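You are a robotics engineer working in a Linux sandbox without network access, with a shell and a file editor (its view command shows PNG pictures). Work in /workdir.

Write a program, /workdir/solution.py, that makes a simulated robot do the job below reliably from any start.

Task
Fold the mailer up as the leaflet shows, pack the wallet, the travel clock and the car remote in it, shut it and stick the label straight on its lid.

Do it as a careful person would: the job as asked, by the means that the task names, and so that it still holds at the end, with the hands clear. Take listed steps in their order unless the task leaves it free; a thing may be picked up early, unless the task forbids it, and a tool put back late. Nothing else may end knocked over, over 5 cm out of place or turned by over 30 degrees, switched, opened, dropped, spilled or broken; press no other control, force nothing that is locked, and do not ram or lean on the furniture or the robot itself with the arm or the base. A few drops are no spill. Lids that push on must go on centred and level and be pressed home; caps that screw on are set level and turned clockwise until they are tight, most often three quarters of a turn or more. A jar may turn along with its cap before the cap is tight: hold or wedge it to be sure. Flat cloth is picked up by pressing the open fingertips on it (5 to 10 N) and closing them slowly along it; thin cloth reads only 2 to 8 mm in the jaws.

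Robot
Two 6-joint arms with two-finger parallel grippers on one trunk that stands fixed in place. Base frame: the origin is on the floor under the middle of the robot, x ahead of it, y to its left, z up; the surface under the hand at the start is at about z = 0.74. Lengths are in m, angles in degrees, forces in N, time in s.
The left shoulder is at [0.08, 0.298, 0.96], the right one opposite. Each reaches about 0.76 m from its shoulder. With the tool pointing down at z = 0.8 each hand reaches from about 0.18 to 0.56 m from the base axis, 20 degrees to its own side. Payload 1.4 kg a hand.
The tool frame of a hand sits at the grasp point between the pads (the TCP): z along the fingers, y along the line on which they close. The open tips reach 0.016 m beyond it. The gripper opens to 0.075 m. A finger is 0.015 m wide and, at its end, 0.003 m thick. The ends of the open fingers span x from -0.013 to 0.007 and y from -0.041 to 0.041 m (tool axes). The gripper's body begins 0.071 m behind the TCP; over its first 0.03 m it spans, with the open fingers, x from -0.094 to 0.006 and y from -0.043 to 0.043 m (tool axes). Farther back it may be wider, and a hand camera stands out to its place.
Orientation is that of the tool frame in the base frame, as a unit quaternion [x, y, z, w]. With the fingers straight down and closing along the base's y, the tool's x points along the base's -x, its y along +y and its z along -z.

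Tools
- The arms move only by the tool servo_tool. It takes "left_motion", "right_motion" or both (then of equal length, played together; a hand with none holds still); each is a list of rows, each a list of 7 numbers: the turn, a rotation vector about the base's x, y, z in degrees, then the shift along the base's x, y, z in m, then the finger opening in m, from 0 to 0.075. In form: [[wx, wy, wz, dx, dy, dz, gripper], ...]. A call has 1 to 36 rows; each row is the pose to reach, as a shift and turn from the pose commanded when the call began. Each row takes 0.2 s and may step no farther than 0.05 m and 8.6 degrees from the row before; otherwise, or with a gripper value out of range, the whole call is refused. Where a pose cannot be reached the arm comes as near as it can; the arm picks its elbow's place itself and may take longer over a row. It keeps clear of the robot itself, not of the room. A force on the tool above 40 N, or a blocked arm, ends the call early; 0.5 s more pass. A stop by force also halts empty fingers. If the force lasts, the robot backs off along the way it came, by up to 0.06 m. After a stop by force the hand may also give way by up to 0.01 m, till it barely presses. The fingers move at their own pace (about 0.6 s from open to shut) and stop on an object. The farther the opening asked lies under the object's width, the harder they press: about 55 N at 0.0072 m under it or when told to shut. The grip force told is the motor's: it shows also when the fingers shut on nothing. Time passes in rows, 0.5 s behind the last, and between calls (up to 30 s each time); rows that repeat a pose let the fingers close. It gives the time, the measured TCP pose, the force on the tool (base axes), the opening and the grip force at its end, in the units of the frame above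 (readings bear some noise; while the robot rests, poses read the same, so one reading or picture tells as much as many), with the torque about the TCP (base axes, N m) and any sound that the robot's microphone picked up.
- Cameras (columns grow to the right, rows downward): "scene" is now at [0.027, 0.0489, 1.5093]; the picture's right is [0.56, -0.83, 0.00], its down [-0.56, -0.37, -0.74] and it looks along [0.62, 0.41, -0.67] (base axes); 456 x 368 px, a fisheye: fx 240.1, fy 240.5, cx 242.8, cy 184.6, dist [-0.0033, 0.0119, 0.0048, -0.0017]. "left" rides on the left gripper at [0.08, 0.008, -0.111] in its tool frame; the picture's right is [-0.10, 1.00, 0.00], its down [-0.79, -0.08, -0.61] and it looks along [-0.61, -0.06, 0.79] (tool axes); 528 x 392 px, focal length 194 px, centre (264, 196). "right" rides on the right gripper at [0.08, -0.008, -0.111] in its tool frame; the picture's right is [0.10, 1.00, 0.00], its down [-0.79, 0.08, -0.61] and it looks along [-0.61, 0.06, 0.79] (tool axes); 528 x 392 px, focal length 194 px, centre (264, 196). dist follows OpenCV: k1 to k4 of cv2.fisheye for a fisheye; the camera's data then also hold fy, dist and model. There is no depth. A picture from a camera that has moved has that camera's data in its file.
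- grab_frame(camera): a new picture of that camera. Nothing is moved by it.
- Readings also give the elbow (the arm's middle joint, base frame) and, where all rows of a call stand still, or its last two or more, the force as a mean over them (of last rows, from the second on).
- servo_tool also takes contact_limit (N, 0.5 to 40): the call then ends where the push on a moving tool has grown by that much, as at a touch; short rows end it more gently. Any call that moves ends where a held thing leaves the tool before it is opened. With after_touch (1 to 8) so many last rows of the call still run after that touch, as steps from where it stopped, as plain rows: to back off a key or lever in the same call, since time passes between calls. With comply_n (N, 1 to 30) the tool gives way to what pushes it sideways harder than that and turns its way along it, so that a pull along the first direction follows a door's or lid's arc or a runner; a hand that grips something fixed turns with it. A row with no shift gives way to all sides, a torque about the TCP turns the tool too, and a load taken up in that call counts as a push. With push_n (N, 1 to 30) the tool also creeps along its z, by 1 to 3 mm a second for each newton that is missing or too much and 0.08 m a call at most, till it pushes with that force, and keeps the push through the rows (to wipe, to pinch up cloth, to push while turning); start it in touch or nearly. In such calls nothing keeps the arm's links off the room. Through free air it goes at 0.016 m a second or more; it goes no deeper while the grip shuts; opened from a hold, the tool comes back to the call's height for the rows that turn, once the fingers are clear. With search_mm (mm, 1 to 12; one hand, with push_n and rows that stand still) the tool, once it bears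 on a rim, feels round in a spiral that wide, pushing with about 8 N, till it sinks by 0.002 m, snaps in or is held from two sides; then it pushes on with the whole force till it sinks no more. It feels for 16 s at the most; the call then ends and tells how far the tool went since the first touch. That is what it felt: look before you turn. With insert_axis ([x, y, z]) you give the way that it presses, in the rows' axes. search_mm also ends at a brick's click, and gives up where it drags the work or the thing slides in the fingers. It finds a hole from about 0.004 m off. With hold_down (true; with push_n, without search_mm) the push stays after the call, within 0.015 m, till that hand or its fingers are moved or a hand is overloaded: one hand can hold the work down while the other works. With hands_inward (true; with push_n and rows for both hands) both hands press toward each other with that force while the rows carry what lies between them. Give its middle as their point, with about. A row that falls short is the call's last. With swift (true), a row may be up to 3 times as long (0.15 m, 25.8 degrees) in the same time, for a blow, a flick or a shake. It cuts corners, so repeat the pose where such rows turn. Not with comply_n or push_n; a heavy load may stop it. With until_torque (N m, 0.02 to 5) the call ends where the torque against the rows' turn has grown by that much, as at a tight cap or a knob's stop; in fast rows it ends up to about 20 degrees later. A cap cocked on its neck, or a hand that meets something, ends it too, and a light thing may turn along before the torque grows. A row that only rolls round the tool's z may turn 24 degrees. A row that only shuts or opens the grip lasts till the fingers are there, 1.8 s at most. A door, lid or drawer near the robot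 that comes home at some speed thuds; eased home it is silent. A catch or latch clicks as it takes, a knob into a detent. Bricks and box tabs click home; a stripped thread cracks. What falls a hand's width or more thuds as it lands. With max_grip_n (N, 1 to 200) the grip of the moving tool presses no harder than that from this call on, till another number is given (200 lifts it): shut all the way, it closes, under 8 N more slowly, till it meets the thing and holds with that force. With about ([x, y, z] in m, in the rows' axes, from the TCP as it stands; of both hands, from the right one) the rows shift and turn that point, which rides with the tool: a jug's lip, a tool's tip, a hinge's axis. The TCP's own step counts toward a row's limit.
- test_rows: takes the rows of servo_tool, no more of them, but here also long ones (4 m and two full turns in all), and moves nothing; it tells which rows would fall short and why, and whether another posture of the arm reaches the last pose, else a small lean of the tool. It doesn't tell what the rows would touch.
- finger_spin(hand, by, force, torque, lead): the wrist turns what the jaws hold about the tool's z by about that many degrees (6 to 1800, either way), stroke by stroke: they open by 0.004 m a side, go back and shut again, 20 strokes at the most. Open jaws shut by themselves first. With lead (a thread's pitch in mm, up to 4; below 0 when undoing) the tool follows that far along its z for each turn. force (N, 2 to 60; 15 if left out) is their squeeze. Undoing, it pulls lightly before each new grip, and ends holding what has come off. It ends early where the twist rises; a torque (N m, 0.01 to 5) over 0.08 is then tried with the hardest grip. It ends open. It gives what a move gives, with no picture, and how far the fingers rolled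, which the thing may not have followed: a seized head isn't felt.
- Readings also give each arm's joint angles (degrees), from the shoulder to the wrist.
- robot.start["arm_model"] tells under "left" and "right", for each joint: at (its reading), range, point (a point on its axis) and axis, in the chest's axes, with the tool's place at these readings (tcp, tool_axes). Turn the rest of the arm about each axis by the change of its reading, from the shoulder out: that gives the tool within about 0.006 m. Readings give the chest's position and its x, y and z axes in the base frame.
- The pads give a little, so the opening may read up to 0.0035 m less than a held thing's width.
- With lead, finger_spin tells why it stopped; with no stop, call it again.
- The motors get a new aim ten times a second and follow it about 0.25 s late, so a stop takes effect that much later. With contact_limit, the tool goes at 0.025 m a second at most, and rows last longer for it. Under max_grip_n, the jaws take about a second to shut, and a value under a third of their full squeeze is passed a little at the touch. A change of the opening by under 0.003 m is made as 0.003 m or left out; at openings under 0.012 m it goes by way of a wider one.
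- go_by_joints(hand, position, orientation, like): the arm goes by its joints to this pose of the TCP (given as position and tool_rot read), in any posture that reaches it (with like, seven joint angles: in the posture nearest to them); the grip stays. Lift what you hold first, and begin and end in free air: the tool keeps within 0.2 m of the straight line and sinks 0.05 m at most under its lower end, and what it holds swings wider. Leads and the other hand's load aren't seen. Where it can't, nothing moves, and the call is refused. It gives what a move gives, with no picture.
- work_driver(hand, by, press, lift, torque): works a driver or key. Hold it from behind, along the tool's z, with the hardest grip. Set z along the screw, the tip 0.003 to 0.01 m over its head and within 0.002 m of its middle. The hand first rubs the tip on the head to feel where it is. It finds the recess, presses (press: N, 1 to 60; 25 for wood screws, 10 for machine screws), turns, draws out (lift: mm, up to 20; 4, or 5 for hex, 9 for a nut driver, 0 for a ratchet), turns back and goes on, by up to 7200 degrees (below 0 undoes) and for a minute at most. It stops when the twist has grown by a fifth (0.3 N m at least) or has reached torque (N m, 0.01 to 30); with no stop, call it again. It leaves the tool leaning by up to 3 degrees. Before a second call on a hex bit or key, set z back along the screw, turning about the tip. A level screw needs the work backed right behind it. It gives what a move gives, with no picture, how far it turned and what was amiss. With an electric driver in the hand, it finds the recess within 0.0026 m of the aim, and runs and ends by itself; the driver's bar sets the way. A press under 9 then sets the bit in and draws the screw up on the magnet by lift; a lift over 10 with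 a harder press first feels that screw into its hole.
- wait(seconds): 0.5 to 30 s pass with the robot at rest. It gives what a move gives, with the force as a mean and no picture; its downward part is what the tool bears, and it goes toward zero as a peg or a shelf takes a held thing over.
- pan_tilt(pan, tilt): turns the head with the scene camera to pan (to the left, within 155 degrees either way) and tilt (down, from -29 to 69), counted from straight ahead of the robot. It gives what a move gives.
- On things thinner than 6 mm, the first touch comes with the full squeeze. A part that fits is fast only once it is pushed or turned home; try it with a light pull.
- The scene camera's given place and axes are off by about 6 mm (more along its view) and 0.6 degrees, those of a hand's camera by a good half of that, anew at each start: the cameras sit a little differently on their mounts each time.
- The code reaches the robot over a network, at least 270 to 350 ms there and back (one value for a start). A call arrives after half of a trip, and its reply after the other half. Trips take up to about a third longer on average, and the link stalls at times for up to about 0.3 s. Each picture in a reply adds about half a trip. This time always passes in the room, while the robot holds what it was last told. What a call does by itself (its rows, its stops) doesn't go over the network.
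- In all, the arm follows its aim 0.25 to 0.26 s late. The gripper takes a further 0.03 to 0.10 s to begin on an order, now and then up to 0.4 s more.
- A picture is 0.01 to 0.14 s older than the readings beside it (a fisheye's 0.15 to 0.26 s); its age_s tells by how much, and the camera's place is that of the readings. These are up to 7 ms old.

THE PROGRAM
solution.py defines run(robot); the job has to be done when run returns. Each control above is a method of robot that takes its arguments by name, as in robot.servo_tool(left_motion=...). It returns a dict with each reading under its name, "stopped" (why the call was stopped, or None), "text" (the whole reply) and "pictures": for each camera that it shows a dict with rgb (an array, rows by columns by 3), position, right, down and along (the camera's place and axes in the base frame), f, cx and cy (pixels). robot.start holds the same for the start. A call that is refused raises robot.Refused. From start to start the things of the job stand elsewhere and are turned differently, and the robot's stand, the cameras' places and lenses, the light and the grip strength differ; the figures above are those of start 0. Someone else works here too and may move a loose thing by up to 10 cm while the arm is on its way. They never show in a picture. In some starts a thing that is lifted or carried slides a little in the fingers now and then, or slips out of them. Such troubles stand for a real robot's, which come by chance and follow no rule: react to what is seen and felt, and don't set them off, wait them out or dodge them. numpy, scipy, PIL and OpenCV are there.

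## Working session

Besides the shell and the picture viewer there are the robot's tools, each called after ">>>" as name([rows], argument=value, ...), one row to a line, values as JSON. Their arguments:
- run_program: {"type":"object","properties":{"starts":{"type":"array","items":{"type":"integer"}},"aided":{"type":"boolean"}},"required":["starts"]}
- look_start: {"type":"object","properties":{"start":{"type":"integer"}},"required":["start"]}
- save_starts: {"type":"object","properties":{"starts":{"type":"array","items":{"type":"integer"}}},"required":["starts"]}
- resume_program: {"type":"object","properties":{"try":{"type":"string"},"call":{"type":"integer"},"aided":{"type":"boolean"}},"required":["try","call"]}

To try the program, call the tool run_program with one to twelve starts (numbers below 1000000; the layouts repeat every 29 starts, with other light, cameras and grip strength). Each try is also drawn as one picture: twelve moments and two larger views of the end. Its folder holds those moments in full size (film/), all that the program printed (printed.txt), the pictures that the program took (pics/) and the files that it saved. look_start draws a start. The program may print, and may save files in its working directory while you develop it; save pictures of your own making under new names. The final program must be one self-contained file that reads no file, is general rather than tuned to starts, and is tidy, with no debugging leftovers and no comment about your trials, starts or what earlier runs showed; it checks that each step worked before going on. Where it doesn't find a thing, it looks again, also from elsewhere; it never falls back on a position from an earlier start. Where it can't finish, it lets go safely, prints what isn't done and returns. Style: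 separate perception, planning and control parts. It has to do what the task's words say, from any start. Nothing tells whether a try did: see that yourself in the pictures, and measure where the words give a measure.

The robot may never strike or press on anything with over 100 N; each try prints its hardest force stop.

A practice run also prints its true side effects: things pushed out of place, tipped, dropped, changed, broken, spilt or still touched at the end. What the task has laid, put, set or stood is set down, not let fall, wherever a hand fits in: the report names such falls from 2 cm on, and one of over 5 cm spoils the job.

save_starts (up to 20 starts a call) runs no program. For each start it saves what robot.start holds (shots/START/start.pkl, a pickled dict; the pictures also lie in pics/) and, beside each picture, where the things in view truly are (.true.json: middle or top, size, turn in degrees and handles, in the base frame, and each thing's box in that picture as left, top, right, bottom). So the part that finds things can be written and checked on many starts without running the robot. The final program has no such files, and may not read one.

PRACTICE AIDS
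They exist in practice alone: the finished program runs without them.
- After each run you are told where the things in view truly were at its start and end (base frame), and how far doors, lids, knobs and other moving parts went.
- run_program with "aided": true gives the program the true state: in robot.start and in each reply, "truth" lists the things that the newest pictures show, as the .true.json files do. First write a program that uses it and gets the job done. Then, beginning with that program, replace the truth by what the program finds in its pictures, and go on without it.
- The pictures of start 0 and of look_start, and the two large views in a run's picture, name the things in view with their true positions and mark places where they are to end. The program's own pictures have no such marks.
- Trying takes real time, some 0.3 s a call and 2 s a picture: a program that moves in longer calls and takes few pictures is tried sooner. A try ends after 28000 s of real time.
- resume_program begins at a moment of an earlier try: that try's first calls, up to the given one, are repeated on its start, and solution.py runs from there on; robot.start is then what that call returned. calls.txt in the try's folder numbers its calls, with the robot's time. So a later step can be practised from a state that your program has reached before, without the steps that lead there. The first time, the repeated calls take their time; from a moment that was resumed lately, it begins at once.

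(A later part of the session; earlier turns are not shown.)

View /workdir/v/all0.png

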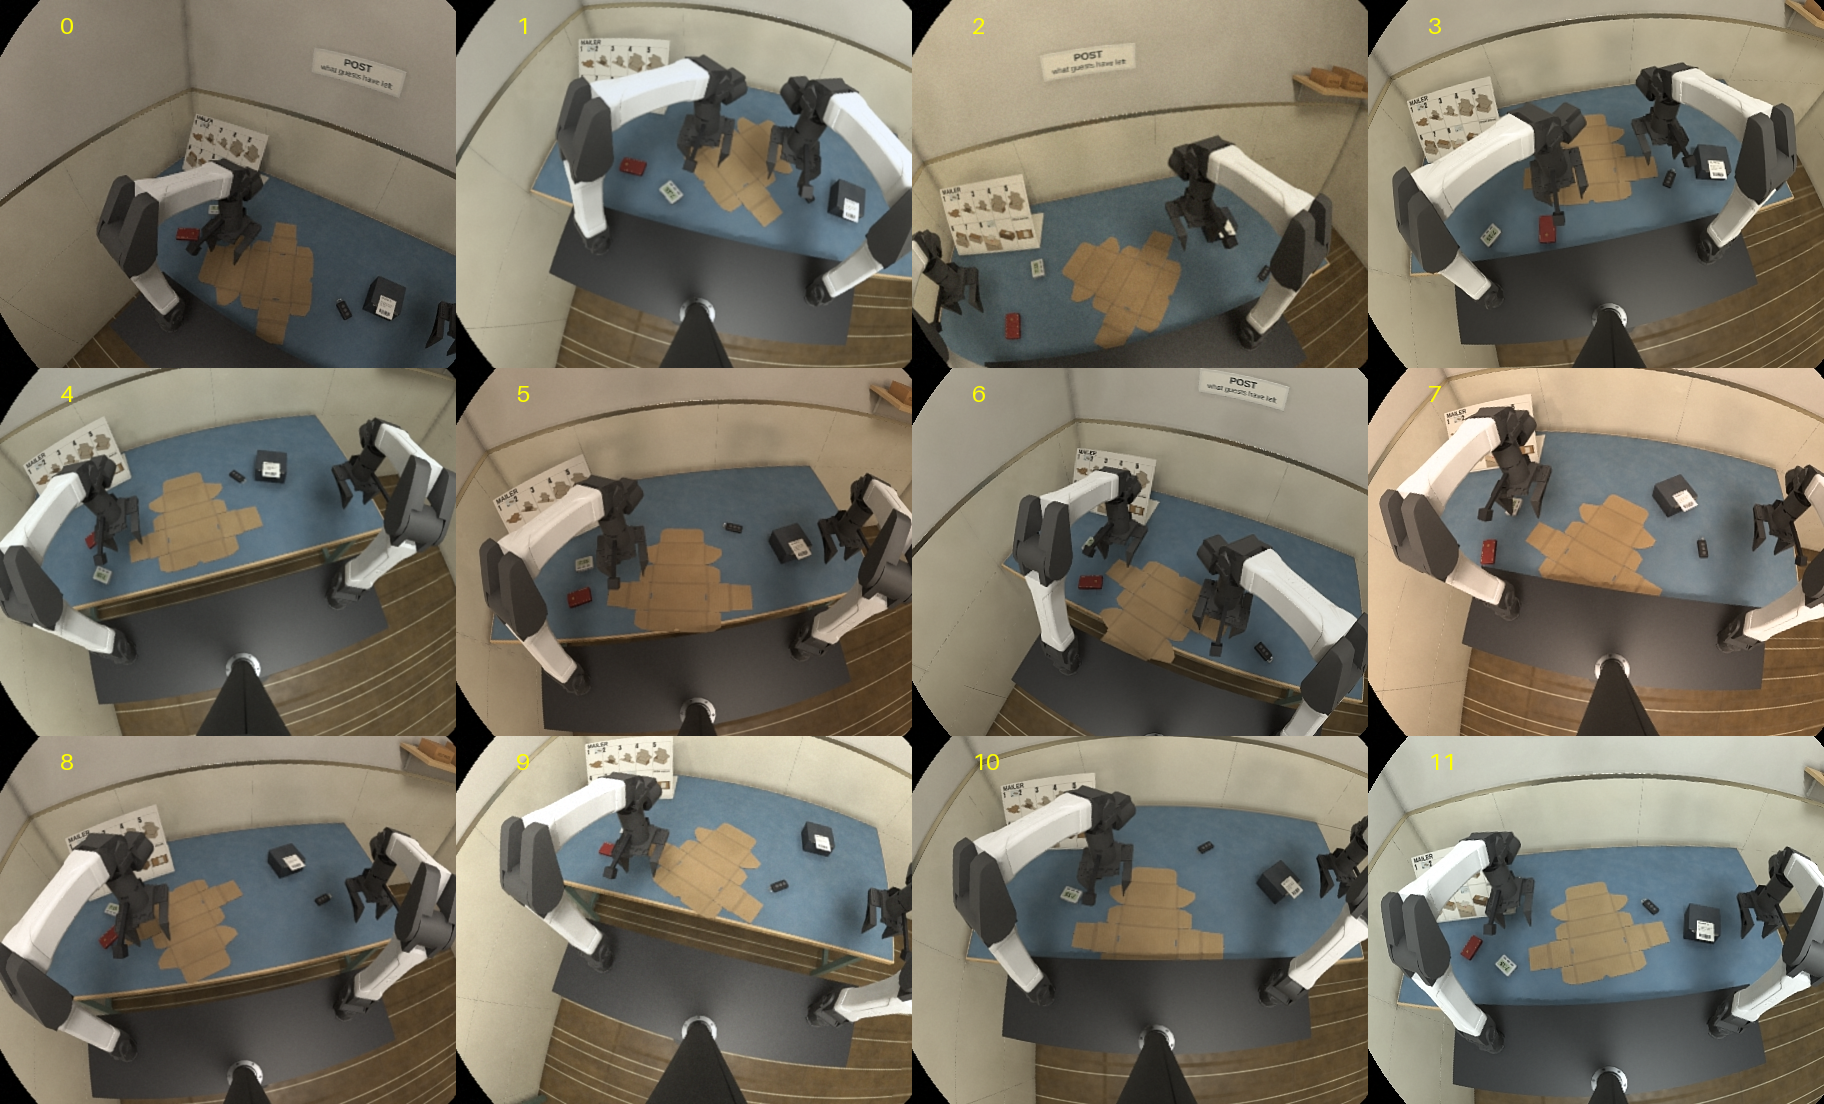

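View /workdir/v/all1.png

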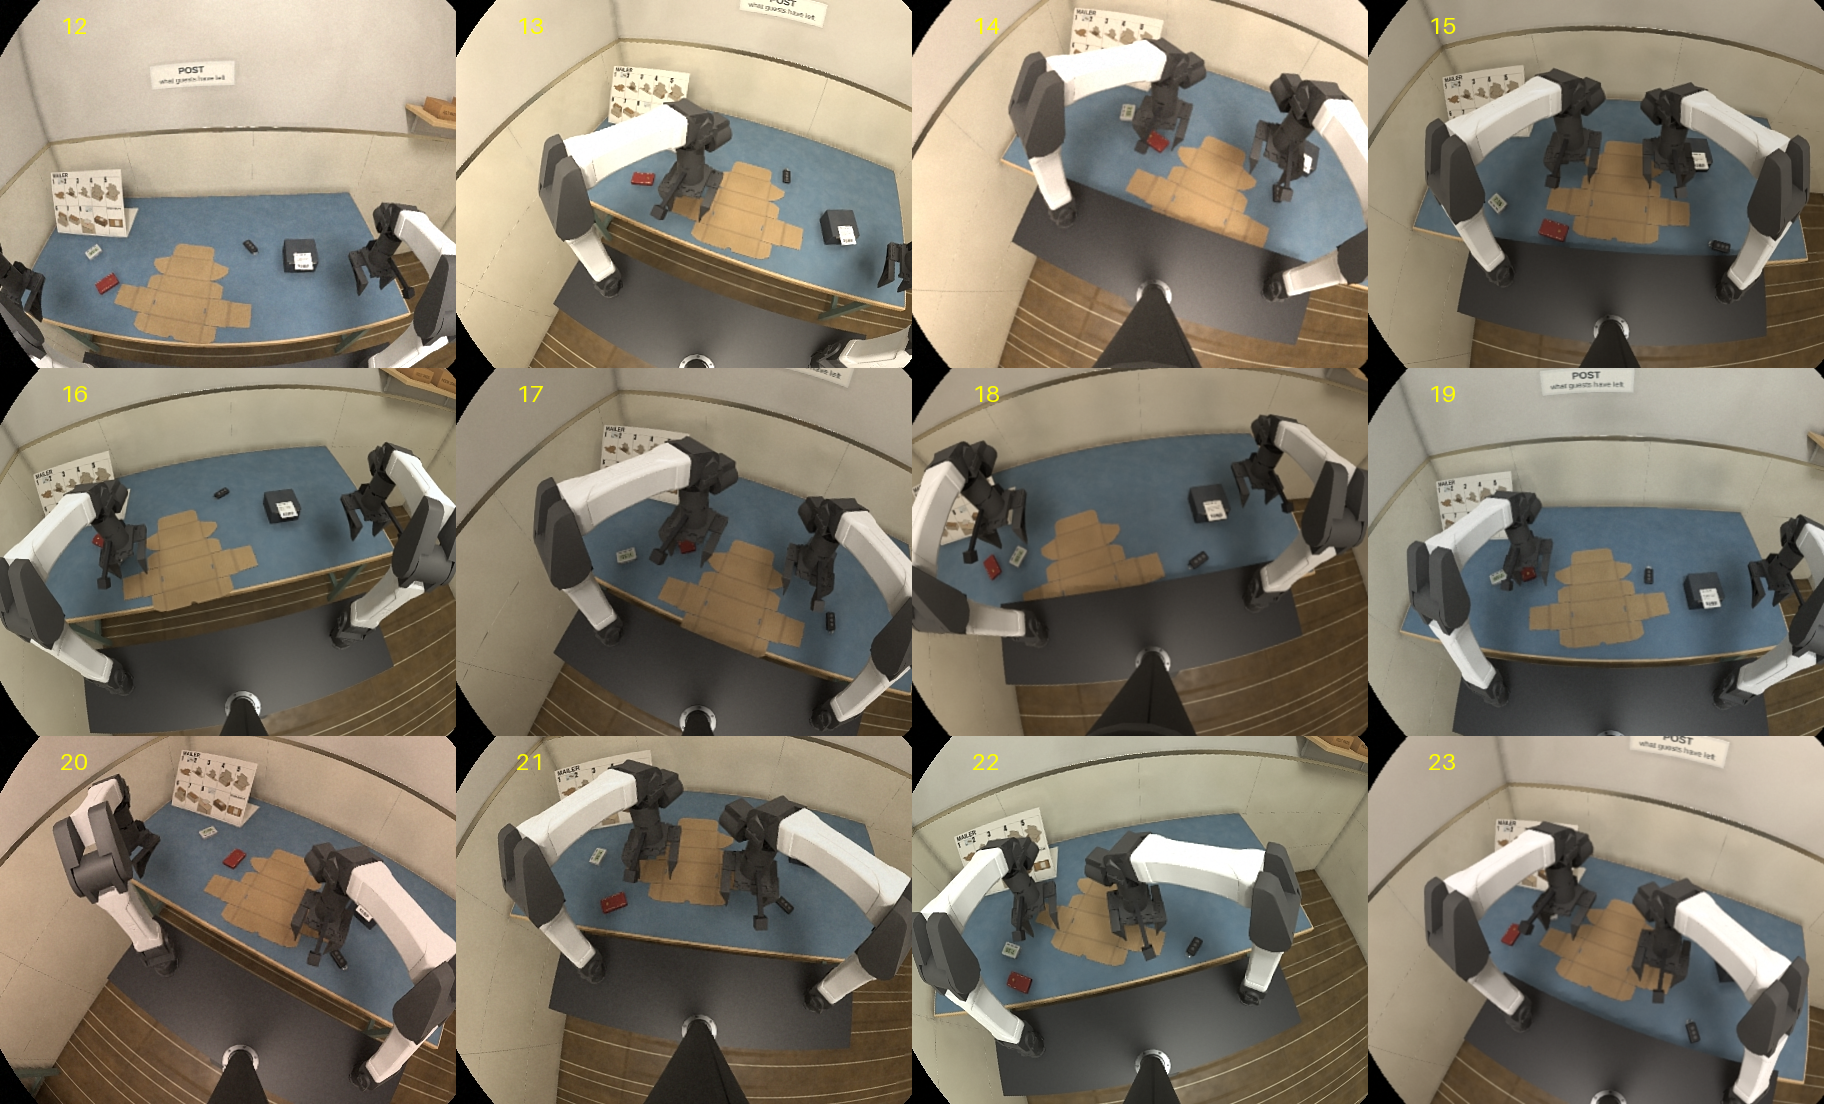

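View /workdir/v/all2.png

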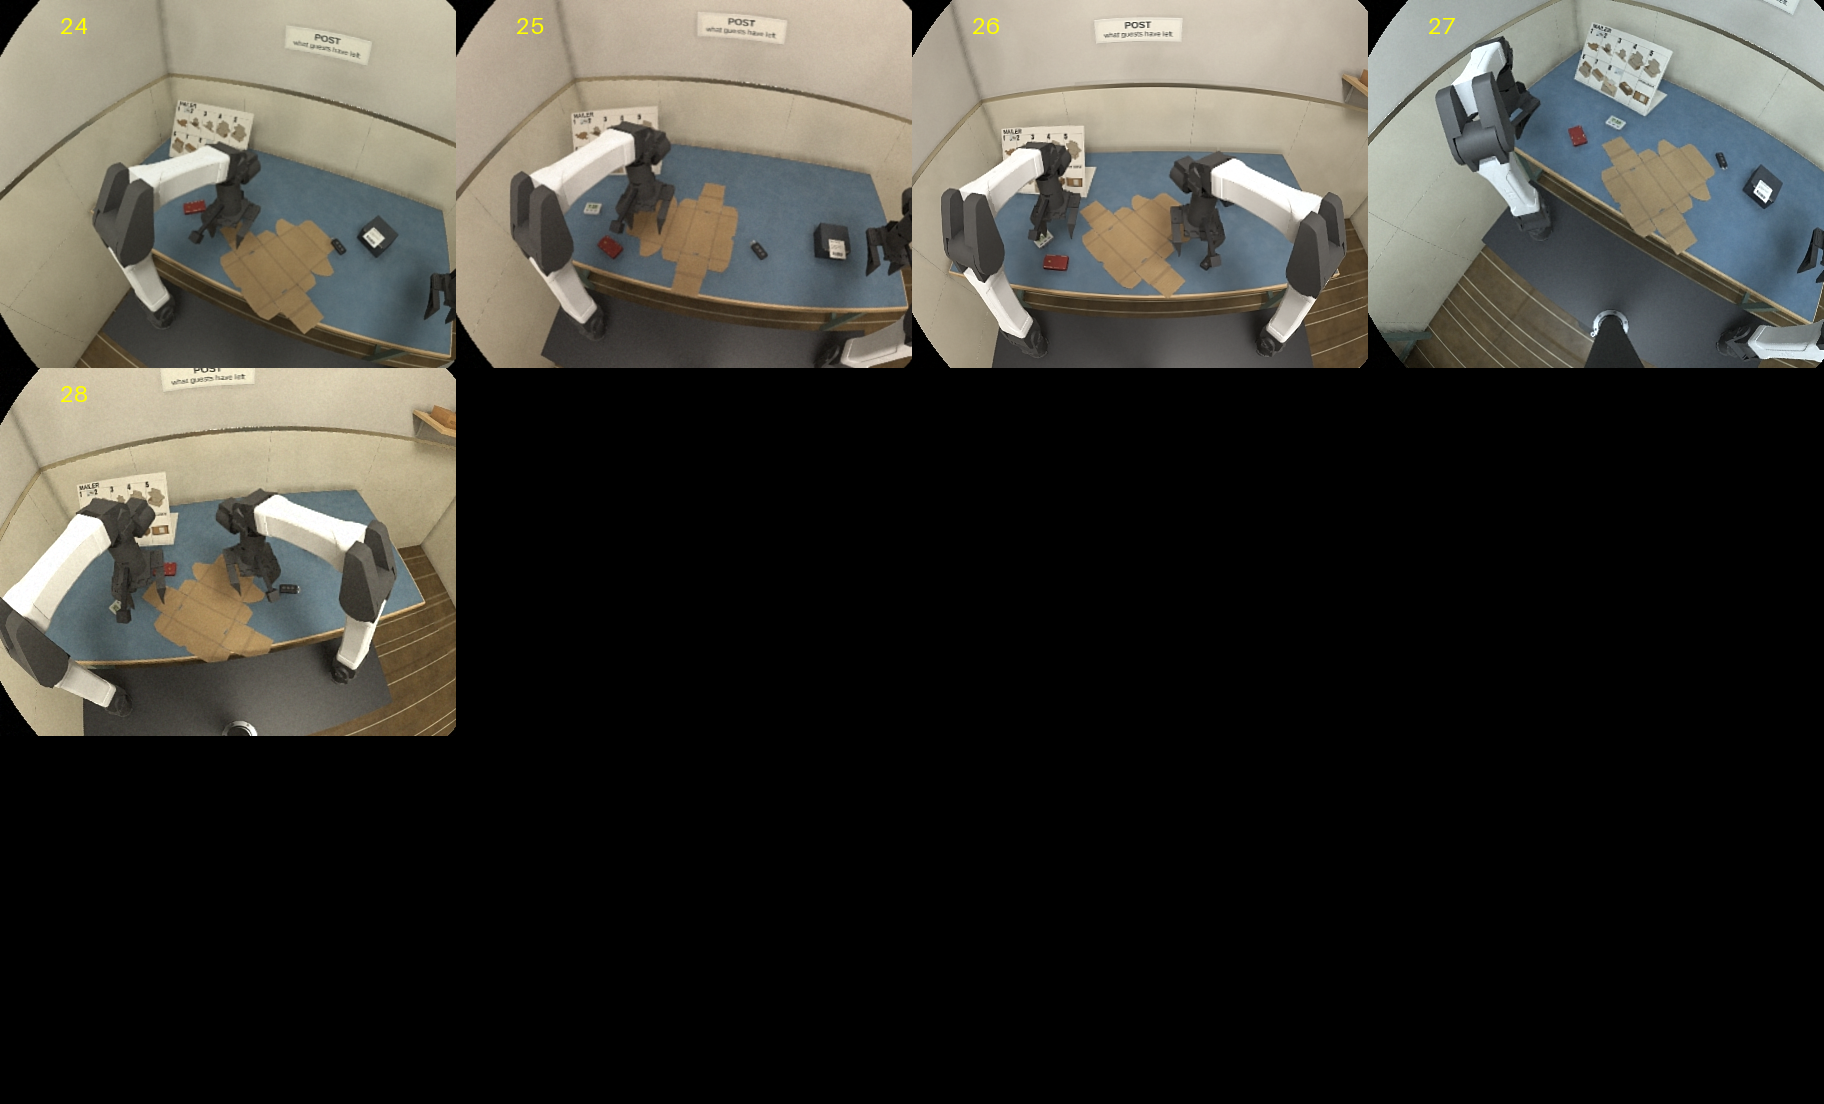

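```bash
cd /workdir; mkdir -p dev; cat > dev/util.py <<'EOF'
import numpy as np, cv2, pickle, json
from scipy.spatial.transform import Rotation as Rot
def load(s): return pickle.load(open(f'/workdir/shots/{s}/start.pkl','rb'))
def truth(s):
    T={}
    for c in ['scene','left','right']:
        for t in json.load(open(f'/workdir/shots/{s}/pics/000_{c}.true.json'))['things']: T[t['name']]=t
    return T
def camR(p):
    R=np.array([p['right'],p['down'],p['along']],float).T
    u,_,v=np.linalg.svd(R); return u@v
def project(p,P):
    P=np.asarray(P,float); X=(P-np.asarray(p['position']))@camR(p)
    if p.get('model')=='fisheye':
        r=np.hypot(X[...,0],X[...,1]); th=np.arctan2(r,X[...,2]); k=p['dist']
        d=th*(1+k[0]*th**2+k[1]*th**4+k[2]*th**6+k[3]*th**8)/np.maximum(r,1e-9)
        return np.stack([p['f']*d*X[...,0]+p['cx'],p['fy']*d*X[...,1]+p['cy']],-1)
    z=np.maximum(X[...,2],1e-6)
    return np.stack([p['f']*X[...,0]/z+p['cx'],p['f']*X[...,1]/z+p['cy']],-1)
def ray(p,uv):
    uv=np.asarray(uv,float)
    x=(uv[...,0]-p['cx'])/p['f']; y=(uv[...,1]-p['cy'])/p.get('fy',p['f'])
    if p.get('model')=='fisheye':
        d=np.hypot(x,y); th=d.copy(); k=p['dist']
        for _ in range(10): th=d/(1+k[0]*th**2+k[1]*th**4+k[2]*th**6+k[3]*th**8)
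        s=np.sin(th)/np.maximum(d,1e-9); v=np.stack([x*s,y*s,np.cos(th)],-1)
    else: v=np.stack([x,y,np.ones_like(x)],-1)
    return v@camR(p).T
def onplane(p,uv,z):
    v=ray(p,uv); o=np.asarray(p['position']); return o+v*((z-o[2])/v[...,2])[...,None]
def topview(p,z=0.741,x0=0.05,x1=0.95,y0=-0.75,y1=0.75,res=0.002):
    xs=np.arange(x1,x0,-res); ys=np.arange(y1,y0,-res)
    X,Y=np.meshgrid(xs,ys,indexing='ij'); uv=project(p,np.stack([X,Y,np.full_like(X,z)],-1)).astype(np.float32)
    return cv2.remap(p['rgb'],uv[...,0],uv[...,1],cv2.INTER_CUBIC)
EOF
python3 - <<'EOF'
import sys; sys.path.insert(0,'dev')
from util import *
d=load(2); p=d['pictures']['scene']
print(onplane(p,[[36,254],[124,247]],0.745))
print(d['text'])
allnames=set()
for s in range(29):
    T=truth(s); allnames|=set(T)
print(sorted(allnames))
for s in [5,8,11,19]:
    T=truth(s); m=T['mailer']; a=np.radians(m['yaw']); R=np.array([[np.cos(a),-np.sin(a),0],[np.sin(a),np.cos(a),0],[0,0,1]]); c=np.array(m['centre'])
    print(s)
    for k,t in T.items():
        if 'pivot' in t: print('  ',k,'c',((np.array(t['centre'])-c)@R*1000).round(0),'piv',((np.array(t['pivot'])-c)@R*1000).round(0),'ax',(np.array(t['axis'])@R).round(2),'h',((np.array(t['handles'][0])-c)@R*1000).round(0) if 'handles' in t else '',t['shut_open'])
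    print('  inside',((np.array(T['mailer inside']['top'])-c)@R*1000).round(1))
for s in range(29):
    d=load(s); print(s,d['left_position'],d['right_position'],d['chest position'],d['head pan, tilt'],d['pictures']['scene']['position'],d['pictures']['scene']['f'],d['pictures']['left']['f'],d['pictures']['right']['f'])
EOF
```

```text
[[0.68165662 0.76662887 0.745     ]
 [0.63660645 0.288109   0.745     ]]
time_s: 0.0
left_position: [0.2884, 0.4219, 0.9543]
left_tool_rot: [-0.001, 1.0, 0.006, 0.0]
left_contact_force: [-0.3, 0.9, -0.6]
left_ft_torque: [-0.02, -0.02, 0.0]
left_width: 0.075
left_gripper_force: 0.0
left_joint angles: [-23.8, 5.7, 0.0, 104.4, 69.5, 90.6, -23.7]
left_elbow: [0.102, 0.319, 1.2229]
right_position: [0.3206, -0.2294, 1.0202]
right_tool_rot: [0.0, 1.0, 0.002, -0.003]
right_contact_force: [-0.5, -0.3, 0.5]
right_ft_torque: [0.0, -0.01, 0.01]
right_width: 0.075
right_gripper_force: 0.1
right_joint angles: [12.9, 9.7, 0.0, 85.0, 85.6, 89.7, 12.9]
right_elbow: [0.123, -0.2861, 1.22]
chest position: [-0.0, -0.0, 0.9599]
chest axes: [[1.0, -0.0002, 0.0], [0.0002, 1.0, 0.0], [0.0, 0.0, 1.0]]
head pan, tilt: [-17.4, 41.9]
['car remote', 'label', 'label feeder', 'mailer', 'mailer back wall', 'mailer front wall', 'mailer inside', 'mailer left back ear', 'mailer left front ear', 'mailer left inner wall', 'mailer left lid wing', 'mailer left outer wall', 'mailer left wall top', 'mailer lid', 'mailer right back ear', 'mailer right front ear', 'mailer right inner wall', 'mailer right lid wing', 'mailer right outer wall', 'mailer right wall top', 'mailer tuck flap', 'travel clock', 'wallet']
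5
   mailer left outer wall c [-134.    1.    0.] piv [-99.   1.   0.] ax [0.01 1.   0.  ] h  [90.0, 0.0]
   mailer left front ear c [-117.  -83.    0.] piv [-96. -85.   0.] ax [0.01 1.   0.  ] h [-132.  -78.    0.] [90.0, 0.0]
   mailer left wall top c [-173.    1.    0.] piv [-170.    2.    0.] ax [0.01 1.   0.  ] h  [90.0, 0.0]
   mailer left inner wall c [-211.    1.    0.] piv [-176.    1.    0.] ax [0.01 1.   0.  ] h [-239.    2.    0.] [90.0, 0.0]
   mailer left back ear c [-116.   84.    0.] piv [-94.  86.   0.] ax [0.01 1.   0.  ] h [-132.   80.    0.] [90.0, 0.0]
   mailer front wall c [ -0. -84.   0.] piv [ -1. -49.   0.] ax [-1.    0.01  0.  ] h  [90.0, 0.0]
   mailer back wall c [ 0. 85.  0.] piv [ 1. 49.  0.] ax [ 1.   -0.01  0.  ] h  [90.0, 0.0]
   mailer left lid wing c [-112.  167.    0.] piv [-86. 167.   0.] ax [0.01 1.   0.  ] h [-141.  175.    0.] [90.0, 0.0]
   mailer lid c [  1. 168.   0.] piv [  0. 120.   0.] ax [ 1.   -0.01  0.  ] h  [90.0, 0.0]
  inside [0.3 4.1 2. ]
8
   mailer right lid wing c [112. 168.   0.] piv [ 85. 167.   0.] ax [ 0. -1.  0.] h [140. 176.   0.] [90.0, 0.0]
   mailer tuck flap c [ -2. 247.   0.] piv [ -2. 215.   0.] ax [1. 0. 0.] h [ -2. 271.   0.] [90.0, 0.0]
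   mailer lid c [ -2. 168.   0.] piv [ -1. 120.   0.] ax [1. 0. 0.] h  [90.0, 0.0]
   mailer right back ear c [116.  84.   0.] piv [94. 86.  0.] ax [ 0. -1.  0.] h [131.  81.   0.] [90.0, 0.0]
   mailer back wall c [-0. 85.  0.] piv [-1. 49.  0.] ax [1. 0. 0.] h  [90.0, 0.0]
   mailer left lid wing c [-115.  166.    0.] piv [-89. 166.   0.] ax [-0.  1.  0.] h [-143.  174.    0.] [90.0, 0.0]
   mailer right outer wall c [134.   1.   0.] piv [98.  1.  0.] ax [ 0. -1.  0.] h  [90.0, 0.0]
   mailer right wall top c [173.   1.   0.] piv [169.   1.   0.] ax [ 0. -1.  0.] h  [90.0, 0.0]
   mailer left back ear c [-117.   82.    0.] piv [-95.  85.   0.] ax [-0.  1.  0.] h [-132.   79.    0.] [90.0, 0.0]
   mailer right inner wall c [211.   2.   0.] piv [176.   1.   0.] ax [ 0. -1.  0.] h [238.   2.   0.] [90.0, 0.0]
  inside [0.1 4.1 2. ]
11
   mailer left inner wall c [-212.    0.    0.] piv [-176.   -0.    0.] ax [-0.  1.  0.] h [-239.   -1.    0.] [90.0, 0.0]
   mailer left wall top c [-173.    0.    0.] piv [-170.   -0.    0.] ax [-0.  1.  0.] h  [90.0, 0.0]
   mailer left outer wall c [-135.    0.    0.] piv [-99.  -0.   0.] ax [-0.  1.  0.] h  [90.0, 0.0]
   mailer left back ear c [-118.   82.    0.] piv [-96.  85.   0.] ax [-0.  1.  0.] h [-132.   79.    0.] [90.0, 0.0]
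   mailer left front ear c [-117.  -83.    0.] piv [-95. -85.   0.] ax [-0.  1.  0.] h [-132.  -79.    0.] [90.0, 0.0]
   mailer left lid wing c [-113.  166.    0.] piv [-87. 166.   0.] ax [-0.  1.  0.] h [-141.  174.    0.] [90.0, 0.0]
   mailer back wall c [-1. 84.  0.] piv [-0. 49.  0.] ax [1. 0. 0.] h  [90.0, 0.0]
   mailer front wall c [ -0. -84.   0.] piv [ -1. -49.   0.] ax [-1. -0.  0.] h  [90.0, 0.0]
   mailer lid c [ -1. 167.   0.] piv [ -0. 120.   0.] ax [1. 0. 0.] h  [90.0, 0.0]
  inside [-0.4  4.1  2. ]
19
   mailer left wall top c [-173.    1.    0.] piv [-170.    2.    0.] ax [0.01 1.   0.  ] h  [90.0, 0.0]
   mailer left inner wall c [-211.    1.    0.] piv [-176.    2.    0.] ax [0.01 1.   0.  ] h [-239.    1.    0.] [90.0, 0.0]
   mailer left outer wall c [-134.    1.    0.] piv [-98.   0.   0.] ax [0.01 1.   0.  ] h  [90.0, 0.0]
   mailer left back ear c [-116.   84.    0.] piv [-95.  86.   0.] ax [0.01 1.   0.  ] h [-132.   81.    0.] [90.0, 0.0]
   mailer left front ear c [-117.  -82.    0.] piv [-95. -84.   0.] ax [0.01 1.   0.  ] h [-133.  -78.    0.] [90.0, 0.0]
   mailer left lid wing c [-112.  168.    0.] piv [-86. 167.   0.] ax [0.01 1.   0.  ] h [-140.  175.    0.] [90.0, 0.0]
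   mailer back wall c [ 0. 85.  0.] piv [-0. 50.  0.] ax [ 1.   -0.01  0.  ] h  [90.0, 0.0]
   mailer front wall c [ -0. -84.   0.] piv [ -1. -49.   0.] ax [-1.    0.01  0.  ] h  [90.0, 0.0]
   mailer lid c [  0. 168.   0.] piv [  1. 120.   0.] ax [ 1.   -0.01  0.  ] h  [90.0, 0.0]
  inside [-0.4  4.1  2. ]
0 [0.281, 0.2765, 0.9556] [0.3056, -0.3813, 0.9519] [-0.0001, -0.0001, 0.96] [33.9, 42.1] [0.027  0.0489 1.5093] 240.1 194.4 194.4
1 [0.3242, 0.0792, 0.9558] [0.3066, -0.1298, 0.9884] [-0.0, -0.0002, 0.96] [14.0, 64.9] [0.0155 0.0153 1.4788] 240.1 194.4 194.4
2 [0.2884, 0.4219, 0.9543] [0.3206, -0.2294, 1.0202] [-0.0, -0.0, 0.9599] [-17.4, 41.9] [ 0.038  -0.0264  1.5097] 240.1 194.4 194.4
3 [0.2668, 0.0552, 0.9547] [0.3247, -0.2239, 0.9554] [-0.0, 0.0, 0.9601] [-12.1, 63.6] [ 0.0175 -0.0137  1.4802] 240.1 194.4 194.4
4 [0.3281, 0.2179, 0.9552] [0.2877, -0.4286, 0.9543] [0.0001, 0.0001, 0.96] [-15.6, 67.2] [ 0.012  -0.0162  1.4764] 240.1 194.4 194.4
5 [0.3145, 0.1128, 0.9559] [0.2647, -0.4635, 0.9549] [0.0001, -0.0001, 0.9599] [-10.1, 58.0] [ 0.0249 -0.0126  1.4869] 240.1 194.4 194.4
6 [0.3745, 0.3031, 0.9545] [0.2719, -0.0178, 0.9555] [-0.0, -0.0001, 0.9598] [23.8, 50.1] [0.0279 0.0325 1.4975] 240.1 194.4 194.4
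7 [0.2833, 0.2741, 0.9992] [0.3051, -0.3818, 0.9523] [-0.0001, -0.0001, 0.96] [9.4, 68.5] [0.0116 0.0096 1.4749] 240.1 194.4 194.4
8 [0.2954, 0.1536, 1.0195] [0.2782, -0.4393, 0.9529] [0.0, 0.0001, 0.96] [-11.1, 58.7] [ 0.0239 -0.0138  1.4861] 240.1 194.4 194.4
9 [0.3016, 0.254, 0.9554] [0.2969, -0.4113, 0.9522] [-0.0001, 0.0001, 0.9599] [15.0, 68.8] [0.01   0.015  1.4747] 240.1 194.4 194.4
10 [0.3105, 0.1204, 0.9558] [0.32, -0.5313, 0.9556] [-0.0, 0.0001, 0.96] [0.5, 67.8] [1.3400e-02 5.0000e-04 1.4757e+00] 240.1 194.4 194.4
11 [0.3637, 0.2244, 0.9554] [0.2761, -0.4418, 0.9545] [-0.0001, 0.0002, 0.96] [-4.3, 58.5] [ 0.0252 -0.0054  1.4863] 240.1 194.4 194.4
12 [0.1858, 0.5271, 1.026] [0.3081, -0.3773, 0.9518] [-0.0001, -0.0001, 0.9599] [-2.8, 37.0] [ 0.0454 -0.0046  1.5173] 240.1 194.4 194.4
13 [0.2894, 0.1659, 0.9973] [0.2856, -0.4311, 0.9542] [-0.0002, 0.0, 0.96] [21.8, 53.0] [0.026  0.0288 1.4935] 240.1 194.4 194.4
14 [0.3095, 0.1226, 0.9556] [0.2947, -0.1578, 0.9995] [0.0, -0.0, 0.9601] [20.6, 68.8] [0.0084 0.0204 1.4747] 240.1 194.4 194.4
15 [0.3107, 0.1201, 0.9775] [0.3173, -0.1052, 0.9556] [0.0001, -0.0, 0.96] [5.2, 61.1] [0.022  0.0062 1.4832] 240.1 194.4 194.4
16 [0.3332, 0.2114, 0.9553] [0.2873, -0.4231, 0.9886] [0.0001, -0.0, 0.9601] [-12.9, 59.3] [ 0.0227 -0.0157  1.4854] 240.1 194.4 194.4
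17 [0.2858, 0.1728, 1.0064] [0.3199, -0.1004, 0.9559] [0.0, -0.0001, 0.96] [23.4, 57.8] [0.0203 0.0287 1.4873] 240.1 194.4 194.4
18 [0.2676, 0.2897, 1.026] [0.3146, -0.3544, 0.9495] [-0.0001, -0.0001, 0.96] [-9.2, 68.8] [ 0.0112 -0.0094  1.4747] 240.1 194.4 194.4
19 [0.3698, 0.2243, 0.9546] [0.2822, -0.4312, 0.9768] [0.0, -0.0001, 0.9601] [1.1, 50.7] [0.0341 0.0015 1.4967] 240.1 194.4 194.4
20 [0.1956, 0.5223, 0.9879] [0.2734, 0.001, 0.9545] [-0.0001, 0.0, 0.9598] [30.9, 62.7] [0.0108 0.034  1.4813] 240.1 194.4 194.4
21 [0.2967, 0.1531, 0.9961] [0.2606, -0.0747, 0.9771] [-0.0002, -0.0001, 0.96] [7.3, 68.8] [0.0116 0.0074 1.4747] 240.1 194.4 194.4
22 [0.3447, 0.1925, 0.9549] [0.2668, -0.0563, 0.9552] [0.0001, 0.0001, 0.9599] [-15.7, 61.6] [ 0.019  -0.0182  1.4825] 240.1 194.4 194.4
23 [0.2869, 0.2706, 1.0061] [0.273, 0.0176, 0.9549] [-0.0001, -0.0001, 0.9601] [22.1, 53.0] [0.026  0.0291 1.4935] 240.1 194.4 194.4
24 [0.3156, 0.2371, 0.9552] [0.2956, -0.406, 0.9495] [-0.0001, 0.0, 0.9601] [25.0, 44.8] [0.0316 0.0362 1.5053] 240.1 194.4 194.4
25 [0.3302, 0.2157, 0.9883] [0.2936, -0.4118, 0.9845] [-0.0, -0.0001, 0.9601] [11.0, 47.0] [0.0361 0.016  1.502 ] 240.1 194.4 194.4
26 [0.3596, 0.2578, 0.9548] [0.3133, -0.1121, 0.9556] [-0.0002, -0.0, 0.9599] [-0.9, 46.3] [ 3.830e-02 -1.400e-03  1.503e+00] 240.1 194.4 194.4
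27 [0.2105, 0.5129, 0.9987] [0.2977, -0.4031, 0.977] [-0.0, -0.0001, 0.96] [33.6, 62.5] [0.0094 0.0367 1.4816] 240.1 194.4 194.4
28 [0.2887, 0.1668, 1.0135] [0.3183, -0.1006, 0.9554] [0.0001, 0.0001, 0.96] [-9.9, 53.0] [ 0.0305 -0.0133  1.4935] 240.1 194.4 194.4
```

```bash
cd /workdir; cat > solution.py <<'EOF'
import numpy as np, os, pickle
from scipy.spatial.transform import Rotation as Rot
DOWN=Rot.from_quat([0,1,0,0])
def run(robot):
    print(os.getcwd(), os.listdir('.'), os.path.exists('/workdir/dev'))
    print([m for m in dir(robot) if not m.startswith('_')])
    s=robot.start
    print(s.keys())
    print(s.get('truth'))
    cur={'p':np.array(s['left_position']),'R':Rot.from_quat(s['left_tool_rot'])}
    def go(p,R,g=0.075):
        d=np.array(p)-cur['p']; w=(R*cur['R'].inv()).as_rotvec(degrees=True)
        n=int(max(np.linalg.norm(d)/0.03,np.linalg.norm(w)/6,1))+1
        rows=[list(w*(i+1)/n)+list(d*(i+1)/n)+[g] for i in range(n)]
        rows+= [rows[-1]]*2
        print(robot.test_rows(left_motion=rows))
        r=robot.servo_tool(left_motion=rows)
        cur['p']=np.array(p); cur['R']=R
        print(p,r['text'],r.keys(),list(r['pictures']))
        return r
    for y in [0.62,0.52,0.42,0.34]:
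        go([0.56,y,0.98],Rot.from_euler('y',-45,degrees=True)*DOWN)
        r=robot.grab_frame(camera='left'); print(r.keys(), r['text'])
    for y in [0.34,0.42,0.52,0.62]:
        go([0.55,y,0.88],Rot.from_euler('y',-40,degrees=True)*DOWN)
        robot.grab_frame(camera='left')
EOF
```

```text
(no output)
```

>>> run_program(starts=[2], aided=true)

```text
start 2: the program ran to its end; ended at 23 s after 24 calls; force stops 0; side effects: none; picture: runs/003_start2/film.png
truly, at the start (base frame, m): mailer middle [0.375, -0.074, 0.741], turned -39.0 degrees; wallet middle [0.307, 0.388, 0.748], turned -1.0 degrees; mailer inside top [0.378, -0.071, 0.743], turned -39.0 degrees; travel clock middle [0.523, 0.28, 0.748], turned 6.0 degrees; car remote middle [0.256, -0.52, 0.748], turned 117.0 degrees; label middle [0.463, -0.438, 0.815], turned -96.0 degrees; mailer front wall middle [0.322, -0.139, 0.741], turned to 0.0 degrees (shut 90.0, open 0.0); mailer right front ear middle [0.412, -0.212, 0.741], turned to -0.0 degrees (shut 90.0, open 0.0); mailer right outer wall middle [0.479, -0.159, 0.741], turned to -0.0 degrees (shut 90.0, open 0.0); mailer left front ear middle [0.233, -0.064, 0.741], turned to -0.0 degrees (shut 90.0, open 0.0); mailer right wall top middle [0.509, -0.184, 0.741], turned to -0.0 degrees (shut 90.0, open 0.0); mailer right inner wall middle [0.538, -0.208, 0.741], turned to -0.0 degrees (shut 90.0, open 0.0); mailer left outer wall middle [0.272, 0.011, 0.741], turned to -0.0 degrees (shut 90.0, open 0.0); mailer right back ear middle [0.518, -0.084, 0.741], turned to 0.0 degrees (shut 90.0, open 0.0); mailer back wall middle [0.429, -0.008, 0.741], turned to -0.0 degrees (shut 90.0, open 0.0); label feeder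 middle [0.51, -0.442, 0.777], turned -96.0 degrees
truly, at the end (base frame, m): mailer middle [0.375, -0.074, 0.741], turned -39.0 degrees; wallet middle [0.307, 0.388, 0.748], turned -1.0 degrees; mailer inside top [0.378, -0.071, 0.743], turned -39.0 degrees; travel clock middle [0.523, 0.28, 0.748], turned 6.0 degrees; car remote middle [0.256, -0.52, 0.748], turned 117.0 degrees; label middle [0.463, -0.438, 0.815], turned -96.0 degrees; mailer leaflet middle [0.736, 0.476, 0.873], turned -94.0 degrees; mailer front wall middle [0.322, -0.139, 0.741], turned to 0.0 degrees (shut 90.0, open 0.0); mailer right front ear middle [0.412, -0.212, 0.741], turned to -0.0 degrees (shut 90.0, open 0.0); mailer right outer wall middle [0.479, -0.159, 0.741], turned to -0.0 degrees (shut 90.0, open 0.0); mailer left front ear middle [0.233, -0.064, 0.741], turned to -0.0 degrees (shut 90.0, open 0.0); mailer right wall top middle [0.509, -0.184, 0.741], turned to -0.0 degrees (shut 90.0, open 0.0); mailer right inner wall middle [0.538, -0.208, 0.741], turned to -0.0 degrees (shut 90.0, open 0.0); mailer left outer wall middle [0.272, 0.011, 0.741], turned to -0.0 degrees (shut 90.0, open 0.0); mailer right back ear middle [0.518, -0.084, 0.741], turned to 0.0 degrees (shut 90.0, open 0.0); mailer back wall middle [0.429, -0.008, 0.741], turned to -0.0 degrees (shut 90.0, open 0.0)
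truly, parts that move: mailer front wall turns from 90 (shut) to 0 (open) degrees: 0 at the start, 0 to 0 on the way, 0 at the end; mailer right front ear turns from 90 (shut) to 0 (open) degrees: -0 at the start, -0 to -0 on the way, -0 at the end; mailer right outer wall turns from 90 (shut) to 0 (open) degrees: -0 at the start, -0 to -0 on the way, -0 at the end; mailer left front ear turns from 90 (shut) to 0 (open) degrees: -0 at the start, -0 to -0 on the way, -0 at the end; mailer right wall top turns from 90 (shut) to 0 (open) degrees: -0 at the start, -0 to -0 on the way, -0 at the end; mailer right inner wall turns from 90 (shut) to 0 (open) degrees: -0 at the start, -0 to -0 on the way, -0 at the end; mailer left outer wall turns from 90 (shut) to 0 (open) degrees: -0 at the start, -0 to -0 on the way, -0 at the end; mailer right back ear turns from 90 (shut) to 0 (open) degrees: 0 at the start, 0 to 0 on the way, 0 at the end
pivot': [0.248, -0.079, 0.741], 'now': -0.0, 'shut_open': [90.0, 0.0]}, {'name': 'mailer right wall top', 'centre': [0.509, -0.184, 0.741], 'moves': 'turns', 'axis': [-0.64, -0.77, 0.0], 'pivot': [0.506, -0.182, 0.741], 'now': -0.0, 'shut_open': [90.0, 0.0]}, {'name': 'mailer right inner wall', 'centre': [0.538, -0.208, 0.741], 'handles': [[0.559, -0.225, 0.741]], 'moves': 'turns', 'axis': [-0.64, -0.77, 0.0], 'pivot': [0.511, -0.186, 0.741], 'now': -0.0, 'shut_open': [90.0, 0.0]}, {'name': 'mailer left outer wall', 'centre': [0.272, 0.011, 0.741], 'moves': 'turns', 'axis': [0.64, 0.77, 0.0], 'pivot': [0.299, -0.011, 0.741], 'now': -0.0, 'shut_open': [90.0, 0.0]}, {'name': 'mailer right back ear', 'centre': [0.518, -0.084, 0.741], 'handles': [[0.527, -0.097, 0.741]], 'moves': 'turns', 'axis': [-0.64, -0.77, 0.0], 'pivot': [0.503, -0.068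, 0.741], 'now': 0.0, 'shut_open': [90.0, 0.0]}, {'name': 'mailer back wall', 'centre': [0.429, -0.008, 0.741], 'moves': 'turns', 'axis': [0.77, -0.64, 0.0], 'pivot': [0.406, -0.036, 0.741], 'now': -0.0, 'shut_open': [90.0, 0.0]}], 'pictures': {}}
[0.55, 0.62, 0.88] time_s: 22.4
left_position: [0.5494, 0.6218, 0.8839]
left_tool_rot: [-0.002, 0.94, 0.002, 0.342]
left_contact_force: [-2.1, -1.8, -0.3]
left_mean force: [-4.68, -3.67, -0.66]
left_ft_torque: [0.04, -0.03, 0.02]
left_width: 0.075
left_gripper_force: 0.0
left_joint angles: [-37.6, 53.7, 0.0, 53.5, 39.0, 67.2, -30.4]
left_elbow: [0.2441, 0.442, 1.1161]
right_position: [0.3206, -0.2295, 1.0202]
right_tool_rot: [0.0, 1.0, 0.002, -0.003]
right_contact_force: [-0.1, 0.3, 0.7]
right_mean force: [0.01, 0.0, 0.18]
right_ft_torque: [-0.02, -0.01, 0.01]
right_width: 0.075
right_gripper_force: 0.0
right_joint angles: [12.9, 9.7, 0.0, 85.0, 85.6, 89.7, 12.9]
right_elbow: [0.123, -0.2861, 1.22]
left joints allow a turn about the tool's z of: [80.0, -150.0]
chest position: [-0.0, -0.0, 0.9599]
chest axes: [[1.0, 0.0, 0.0], [0.0, 1.0, 0.0], [0.0, 0.0, 1.0]]
head pan, tilt: [-17.4, 41.9] dict_keys(['stopped', 'text', 'time_s', 'left_position', 'left_tool_rot', 'left_contact_force', 'left_mean force', 'left_ft_torque', 'left_width', 'left_gripper_force', 'left_joint angles', 'left_elbow', 'right_position', 'right_tool_rot', 'right_contact_force', 'right_mean force', 'right_ft_torque', 'right_width', 'right_gripper_force', 'right_joint angles', 'right_elbow', "left joints allow a turn about the tool's z of", 'chest position', 'chest axes', 'head pan, tilt', 'truth', 'pictures']) []
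```

```bash
cd /workdir; ls -R runs/003_start2 | head -60; cat runs/003_start2/calls.txt; cut -c1-400 runs/003_start2/printed.txt | head -60
```

```text
runs/003_start2:
calls.txt
film
film.png
pics
printed.txt
solution.py

runs/003_start2/film:
00_0s.png
01_0s.png
02_6s.png
03_6s.png
04_12s.png
05_12s.png
06_17s.png
07_17s.png
08_22s.png
09_22s.png
10_23s.png
11_23s.png

runs/003_start2/pics:
000_left.json
000_left.png
000_right.json
000_right.png
000_scene.json
000_scene.png
003_left.json
003_left.png
007_left.json
007_left.png
010_left.json
010_left.png
014_left.json
014_left.png
017_left.json
017_left.png
021_left.json
021_left.png
024_left.json
024_left.png
028_left.json
028_left.png
1 0.2 s test_rows
2 3.8 s servo_tool
3 4.0 s grab_frame
4 4.5 s test_rows
5 6.5 s servo_tool
6 6.8 s grab_frame
7 7.2 s test_rows
8 9.2 s servo_tool
9 9.5 s grab_frame
10 9.9 s test_rows
11 11.7 s servo_tool
12 12.0 s grab_frame
13 12.4 s test_rows
14 14.4 s servo_tool
15 14.7 s grab_frame
16 15.2 s test_rows
17 17.0 s servo_tool
18 17.3 s grab_frame
19 17.7 s test_rows
20 19.7 s servo_tool
21 20.0 s grab_frame
22 20.4 s test_rows
23 22.4 s servo_tool
24 22.7 s grab_frame
/workdir/runs/003_start2 ['.link', 'solution.py', 'printed.txt', 'pics'] True
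['Refused', 'start']
dict_keys(['stopped', 'text', 'time_s', 'left_position', 'left_tool_rot', 'left_contact_force', 'left_ft_torque', 'left_width', 'left_gripper_force', 'left_joint angles', 'left_elbow', 'right_position', 'right_tool_rot', 'right_contact_force', 'right_ft_torque', 'right_width', 'right_gripper_force', 'right_joint angles', 'right_elbow', 'chest position', 'chest axes', 'head pan, tilt', 'truth', 'pi
[{'name': 'mailer', 'centre': [0.375, -0.074, 0.741], 'size': [0.196, 0.098, 0.003], 'yaw': -39.0, 'tilt': 0, 'foot_top_z': [0.74, 0.743]}, {'name': 'wallet', 'centre': [0.307, 0.388, 0.748], 'size': [0.092, 0.056, 0.016], 'yaw': -1.0, 'tilt': 0, 'foot_top_z': [0.74, 0.756]}, {'name': 'mailer inside', 'top': [0.378, -0.071, 0.743], 'size': [0.152, 0.071], 'yaw': -39.0}, {'name': 'travel clock', 'c
{'stopped': None, 'text': 'every row is in reach', 'every row is in reach': '', 'truth': [{'name': 'mailer', 'centre': [0.375, -0.074, 0.741], 'size': [0.196, 0.098, 0.003], 'yaw': -39.0, 'tilt': 0, 'foot_top_z': [0.74, 0.743]}, {'name': 'wallet', 'centre': [0.307, 0.388, 0.748], 'size': [0.092, 0.056, 0.016], 'yaw': -1.0, 'tilt': 0, 'foot_top_z': [0.74, 0.756]}, {'name': 'mailer inside', 'top': [
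[0.56, 0.62, 0.98] time_s: 3.8
left_position: [0.562, 0.6198, 0.9828]
left_tool_rot: [0.004, 0.924, 0.003, 0.383]
left_contact_force: [0.2, -0.7, -0.1]
left_mean force: [-3.15, -2.41, -1.21]
left_ft_torque: [0.04, 0.02, -0.01]
left_width: 0.075
left_gripper_force: 0.0
left_joint angles: [-37.5, 56.3, 0.0, 28.2, 56.9, 64.6, -29.0]
left_elbow: [0.2501, 0.4461, 1.1059]
right_position: [0.3206, -0.2295, 1.0202]
right_tool_rot: [0.0, 1.0, 0.002, -0.003]
right_contact_force: [-0.4, 0.9, -0.7]
right_mean force: [0.22, 0.05, 0.21]
right_ft_torque: [-0.05, 0.01, -0.02]
right_width: 0.075
right_gripper_force: 0.1
right_joint angles: [12.9, 9.7, 0.0, 85.0, 85.6, 89.7, 12.9]
right_elbow: [0.123, -0.2861, 1.22]
left joints allow a turn about the tool's z of: [90.0, -10.0]
chest position: [-0.0, -0.0, 0.9599]
chest axes: [[1.0, 0.0, 0.0], [0.0, 1.0, 0.0], [0.0, 0.0, 1.0]]
head pan, tilt: [-17.4, 41.9] dict_keys(['stopped', 'text', 'time_s', 'left_position', 'left_tool_rot', 'left_contact_force', 'left_mean force', 'left_ft_torque', 'left_width', 'left_gripper_force', 'left_joint angles', 'left_elbow', 'right_position', 'right_tool_rot', 'right_contact_force', 'right_mean force', 'right_ft_torque', 'right_width', 'right_gripper_force', 'right_joint angles', 'right_e
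dict_keys(['stopped', 'text', 'taken', 'truth', 'pictures']) taken
{'stopped': None, 'text': 'every row is in reach', 'every row is in reach': '', 'truth': [{'name': 'mailer', 'centre': [0.375, -0.074, 0.741], 'size': [0.196, 0.098, 0.003], 'yaw': -39.0, 'tilt': 0, 'foot_top_z': [0.74, 0.743]}, {'name': 'wallet', 'centre': [0.307, 0.388, 0.748], 'size': [0.092, 0.056, 0.016], 'yaw': -1.0, 'tilt': 0, 'foot_top_z': [0.74, 0.756]}, {'name': 'mailer inside', 'top': [
[0.56, 0.52, 0.98] time_s: 6.5
left_position: [0.5601, 0.5215, 0.9798]
left_tool_rot: [0.003, 0.925, -0.003, 0.38]
left_contact_force: [1.6, 0.9, 0.1]
left_mean force: [3.2, 2.12, 1.15]
left_ft_torque: [-0.01, 0.02, -0.03]
left_width: 0.075
left_gripper_force: 0.1
left_joint angles: [-28.2, 34.6, 0.0, 67.5, 37.0, 70.2, -21.1]
left_elbow: [0.2099, 0.3799, 1.1769]
right_position: [0.3206, -0.2295, 1.0202]
right_tool_rot: [0.0, 1.0, 0.002, -0.003]
right_contact_force: [1.2, -0.4, -0.2]
right_mean force: [0.47, -0.15, 0.21]
right_ft_torque: [0.06, -0.01, 0.01]
right_width: 0.075
right_gripper_force: 0.1
right_joint angles: [12.9, 9.7, 0.0, 85.0, 85.6, 89.7, 12.9]
right_elbow: [0.123, -0.2861, 1.22]
left joints allow a turn about the tool's z of: [100.0, -140.0]
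chest position: [-0.0, -0.0, 0.9599]
chest axes: [[1.0, 0.0, 0.0], [0.0, 1.0, 0.0], [0.0, 0.0, 1.0]]
head pan, tilt: [-17.4, 41.9] dict_keys(['stopped', 'text', 'time_s', 'left_position', 'left_tool_rot', 'left_contact_force', 'left_mean force', 'left_ft_torque', 'left_width', 'left_gripper_force', 'left_joint angles', 'left_elbow', 'right_position', 'right_tool_rot', 'right_contact_force', 'right_mean force', 'right_ft_torque', 'right_width', 'right_gripper_force', 'right_joint angles', 'right_e
dict_keys(['stopped', 'text', 'taken', 'truth', 'pictures']) taken
{'stopped': None, 'text': 'every row is in reach', 'every row is in reach': '', 'truth': [{'name': 'mailer', 'centre': [0.375, -0.074, 0.741], 'size': [0.196, 0.098, 0.003], 'yaw': -39.0, 'tilt': 0, 'foot_top_z': [0.74, 0.743]}, {'name': 'wallet', 'centre': [0.307, 0.388, 0.748], 'size': [0.092, 0.056, 0.016], 'yaw': -1.0, 'tilt': 0, 'foot_top_z': [0.74, 0.756]}, {'name': 'mailer inside', 'top': [
[0.56, 0.42, 0.98] time_s: 9.2
left_position: [0.5599, 0.419, 0.9791]
left_tool_rot: [0.003, 0.925, -0.003, 0.38]
left_contact_force: [2.3, 1.1, 0.7]
left_mean force: [3.32, 1.0, 0.93]
```

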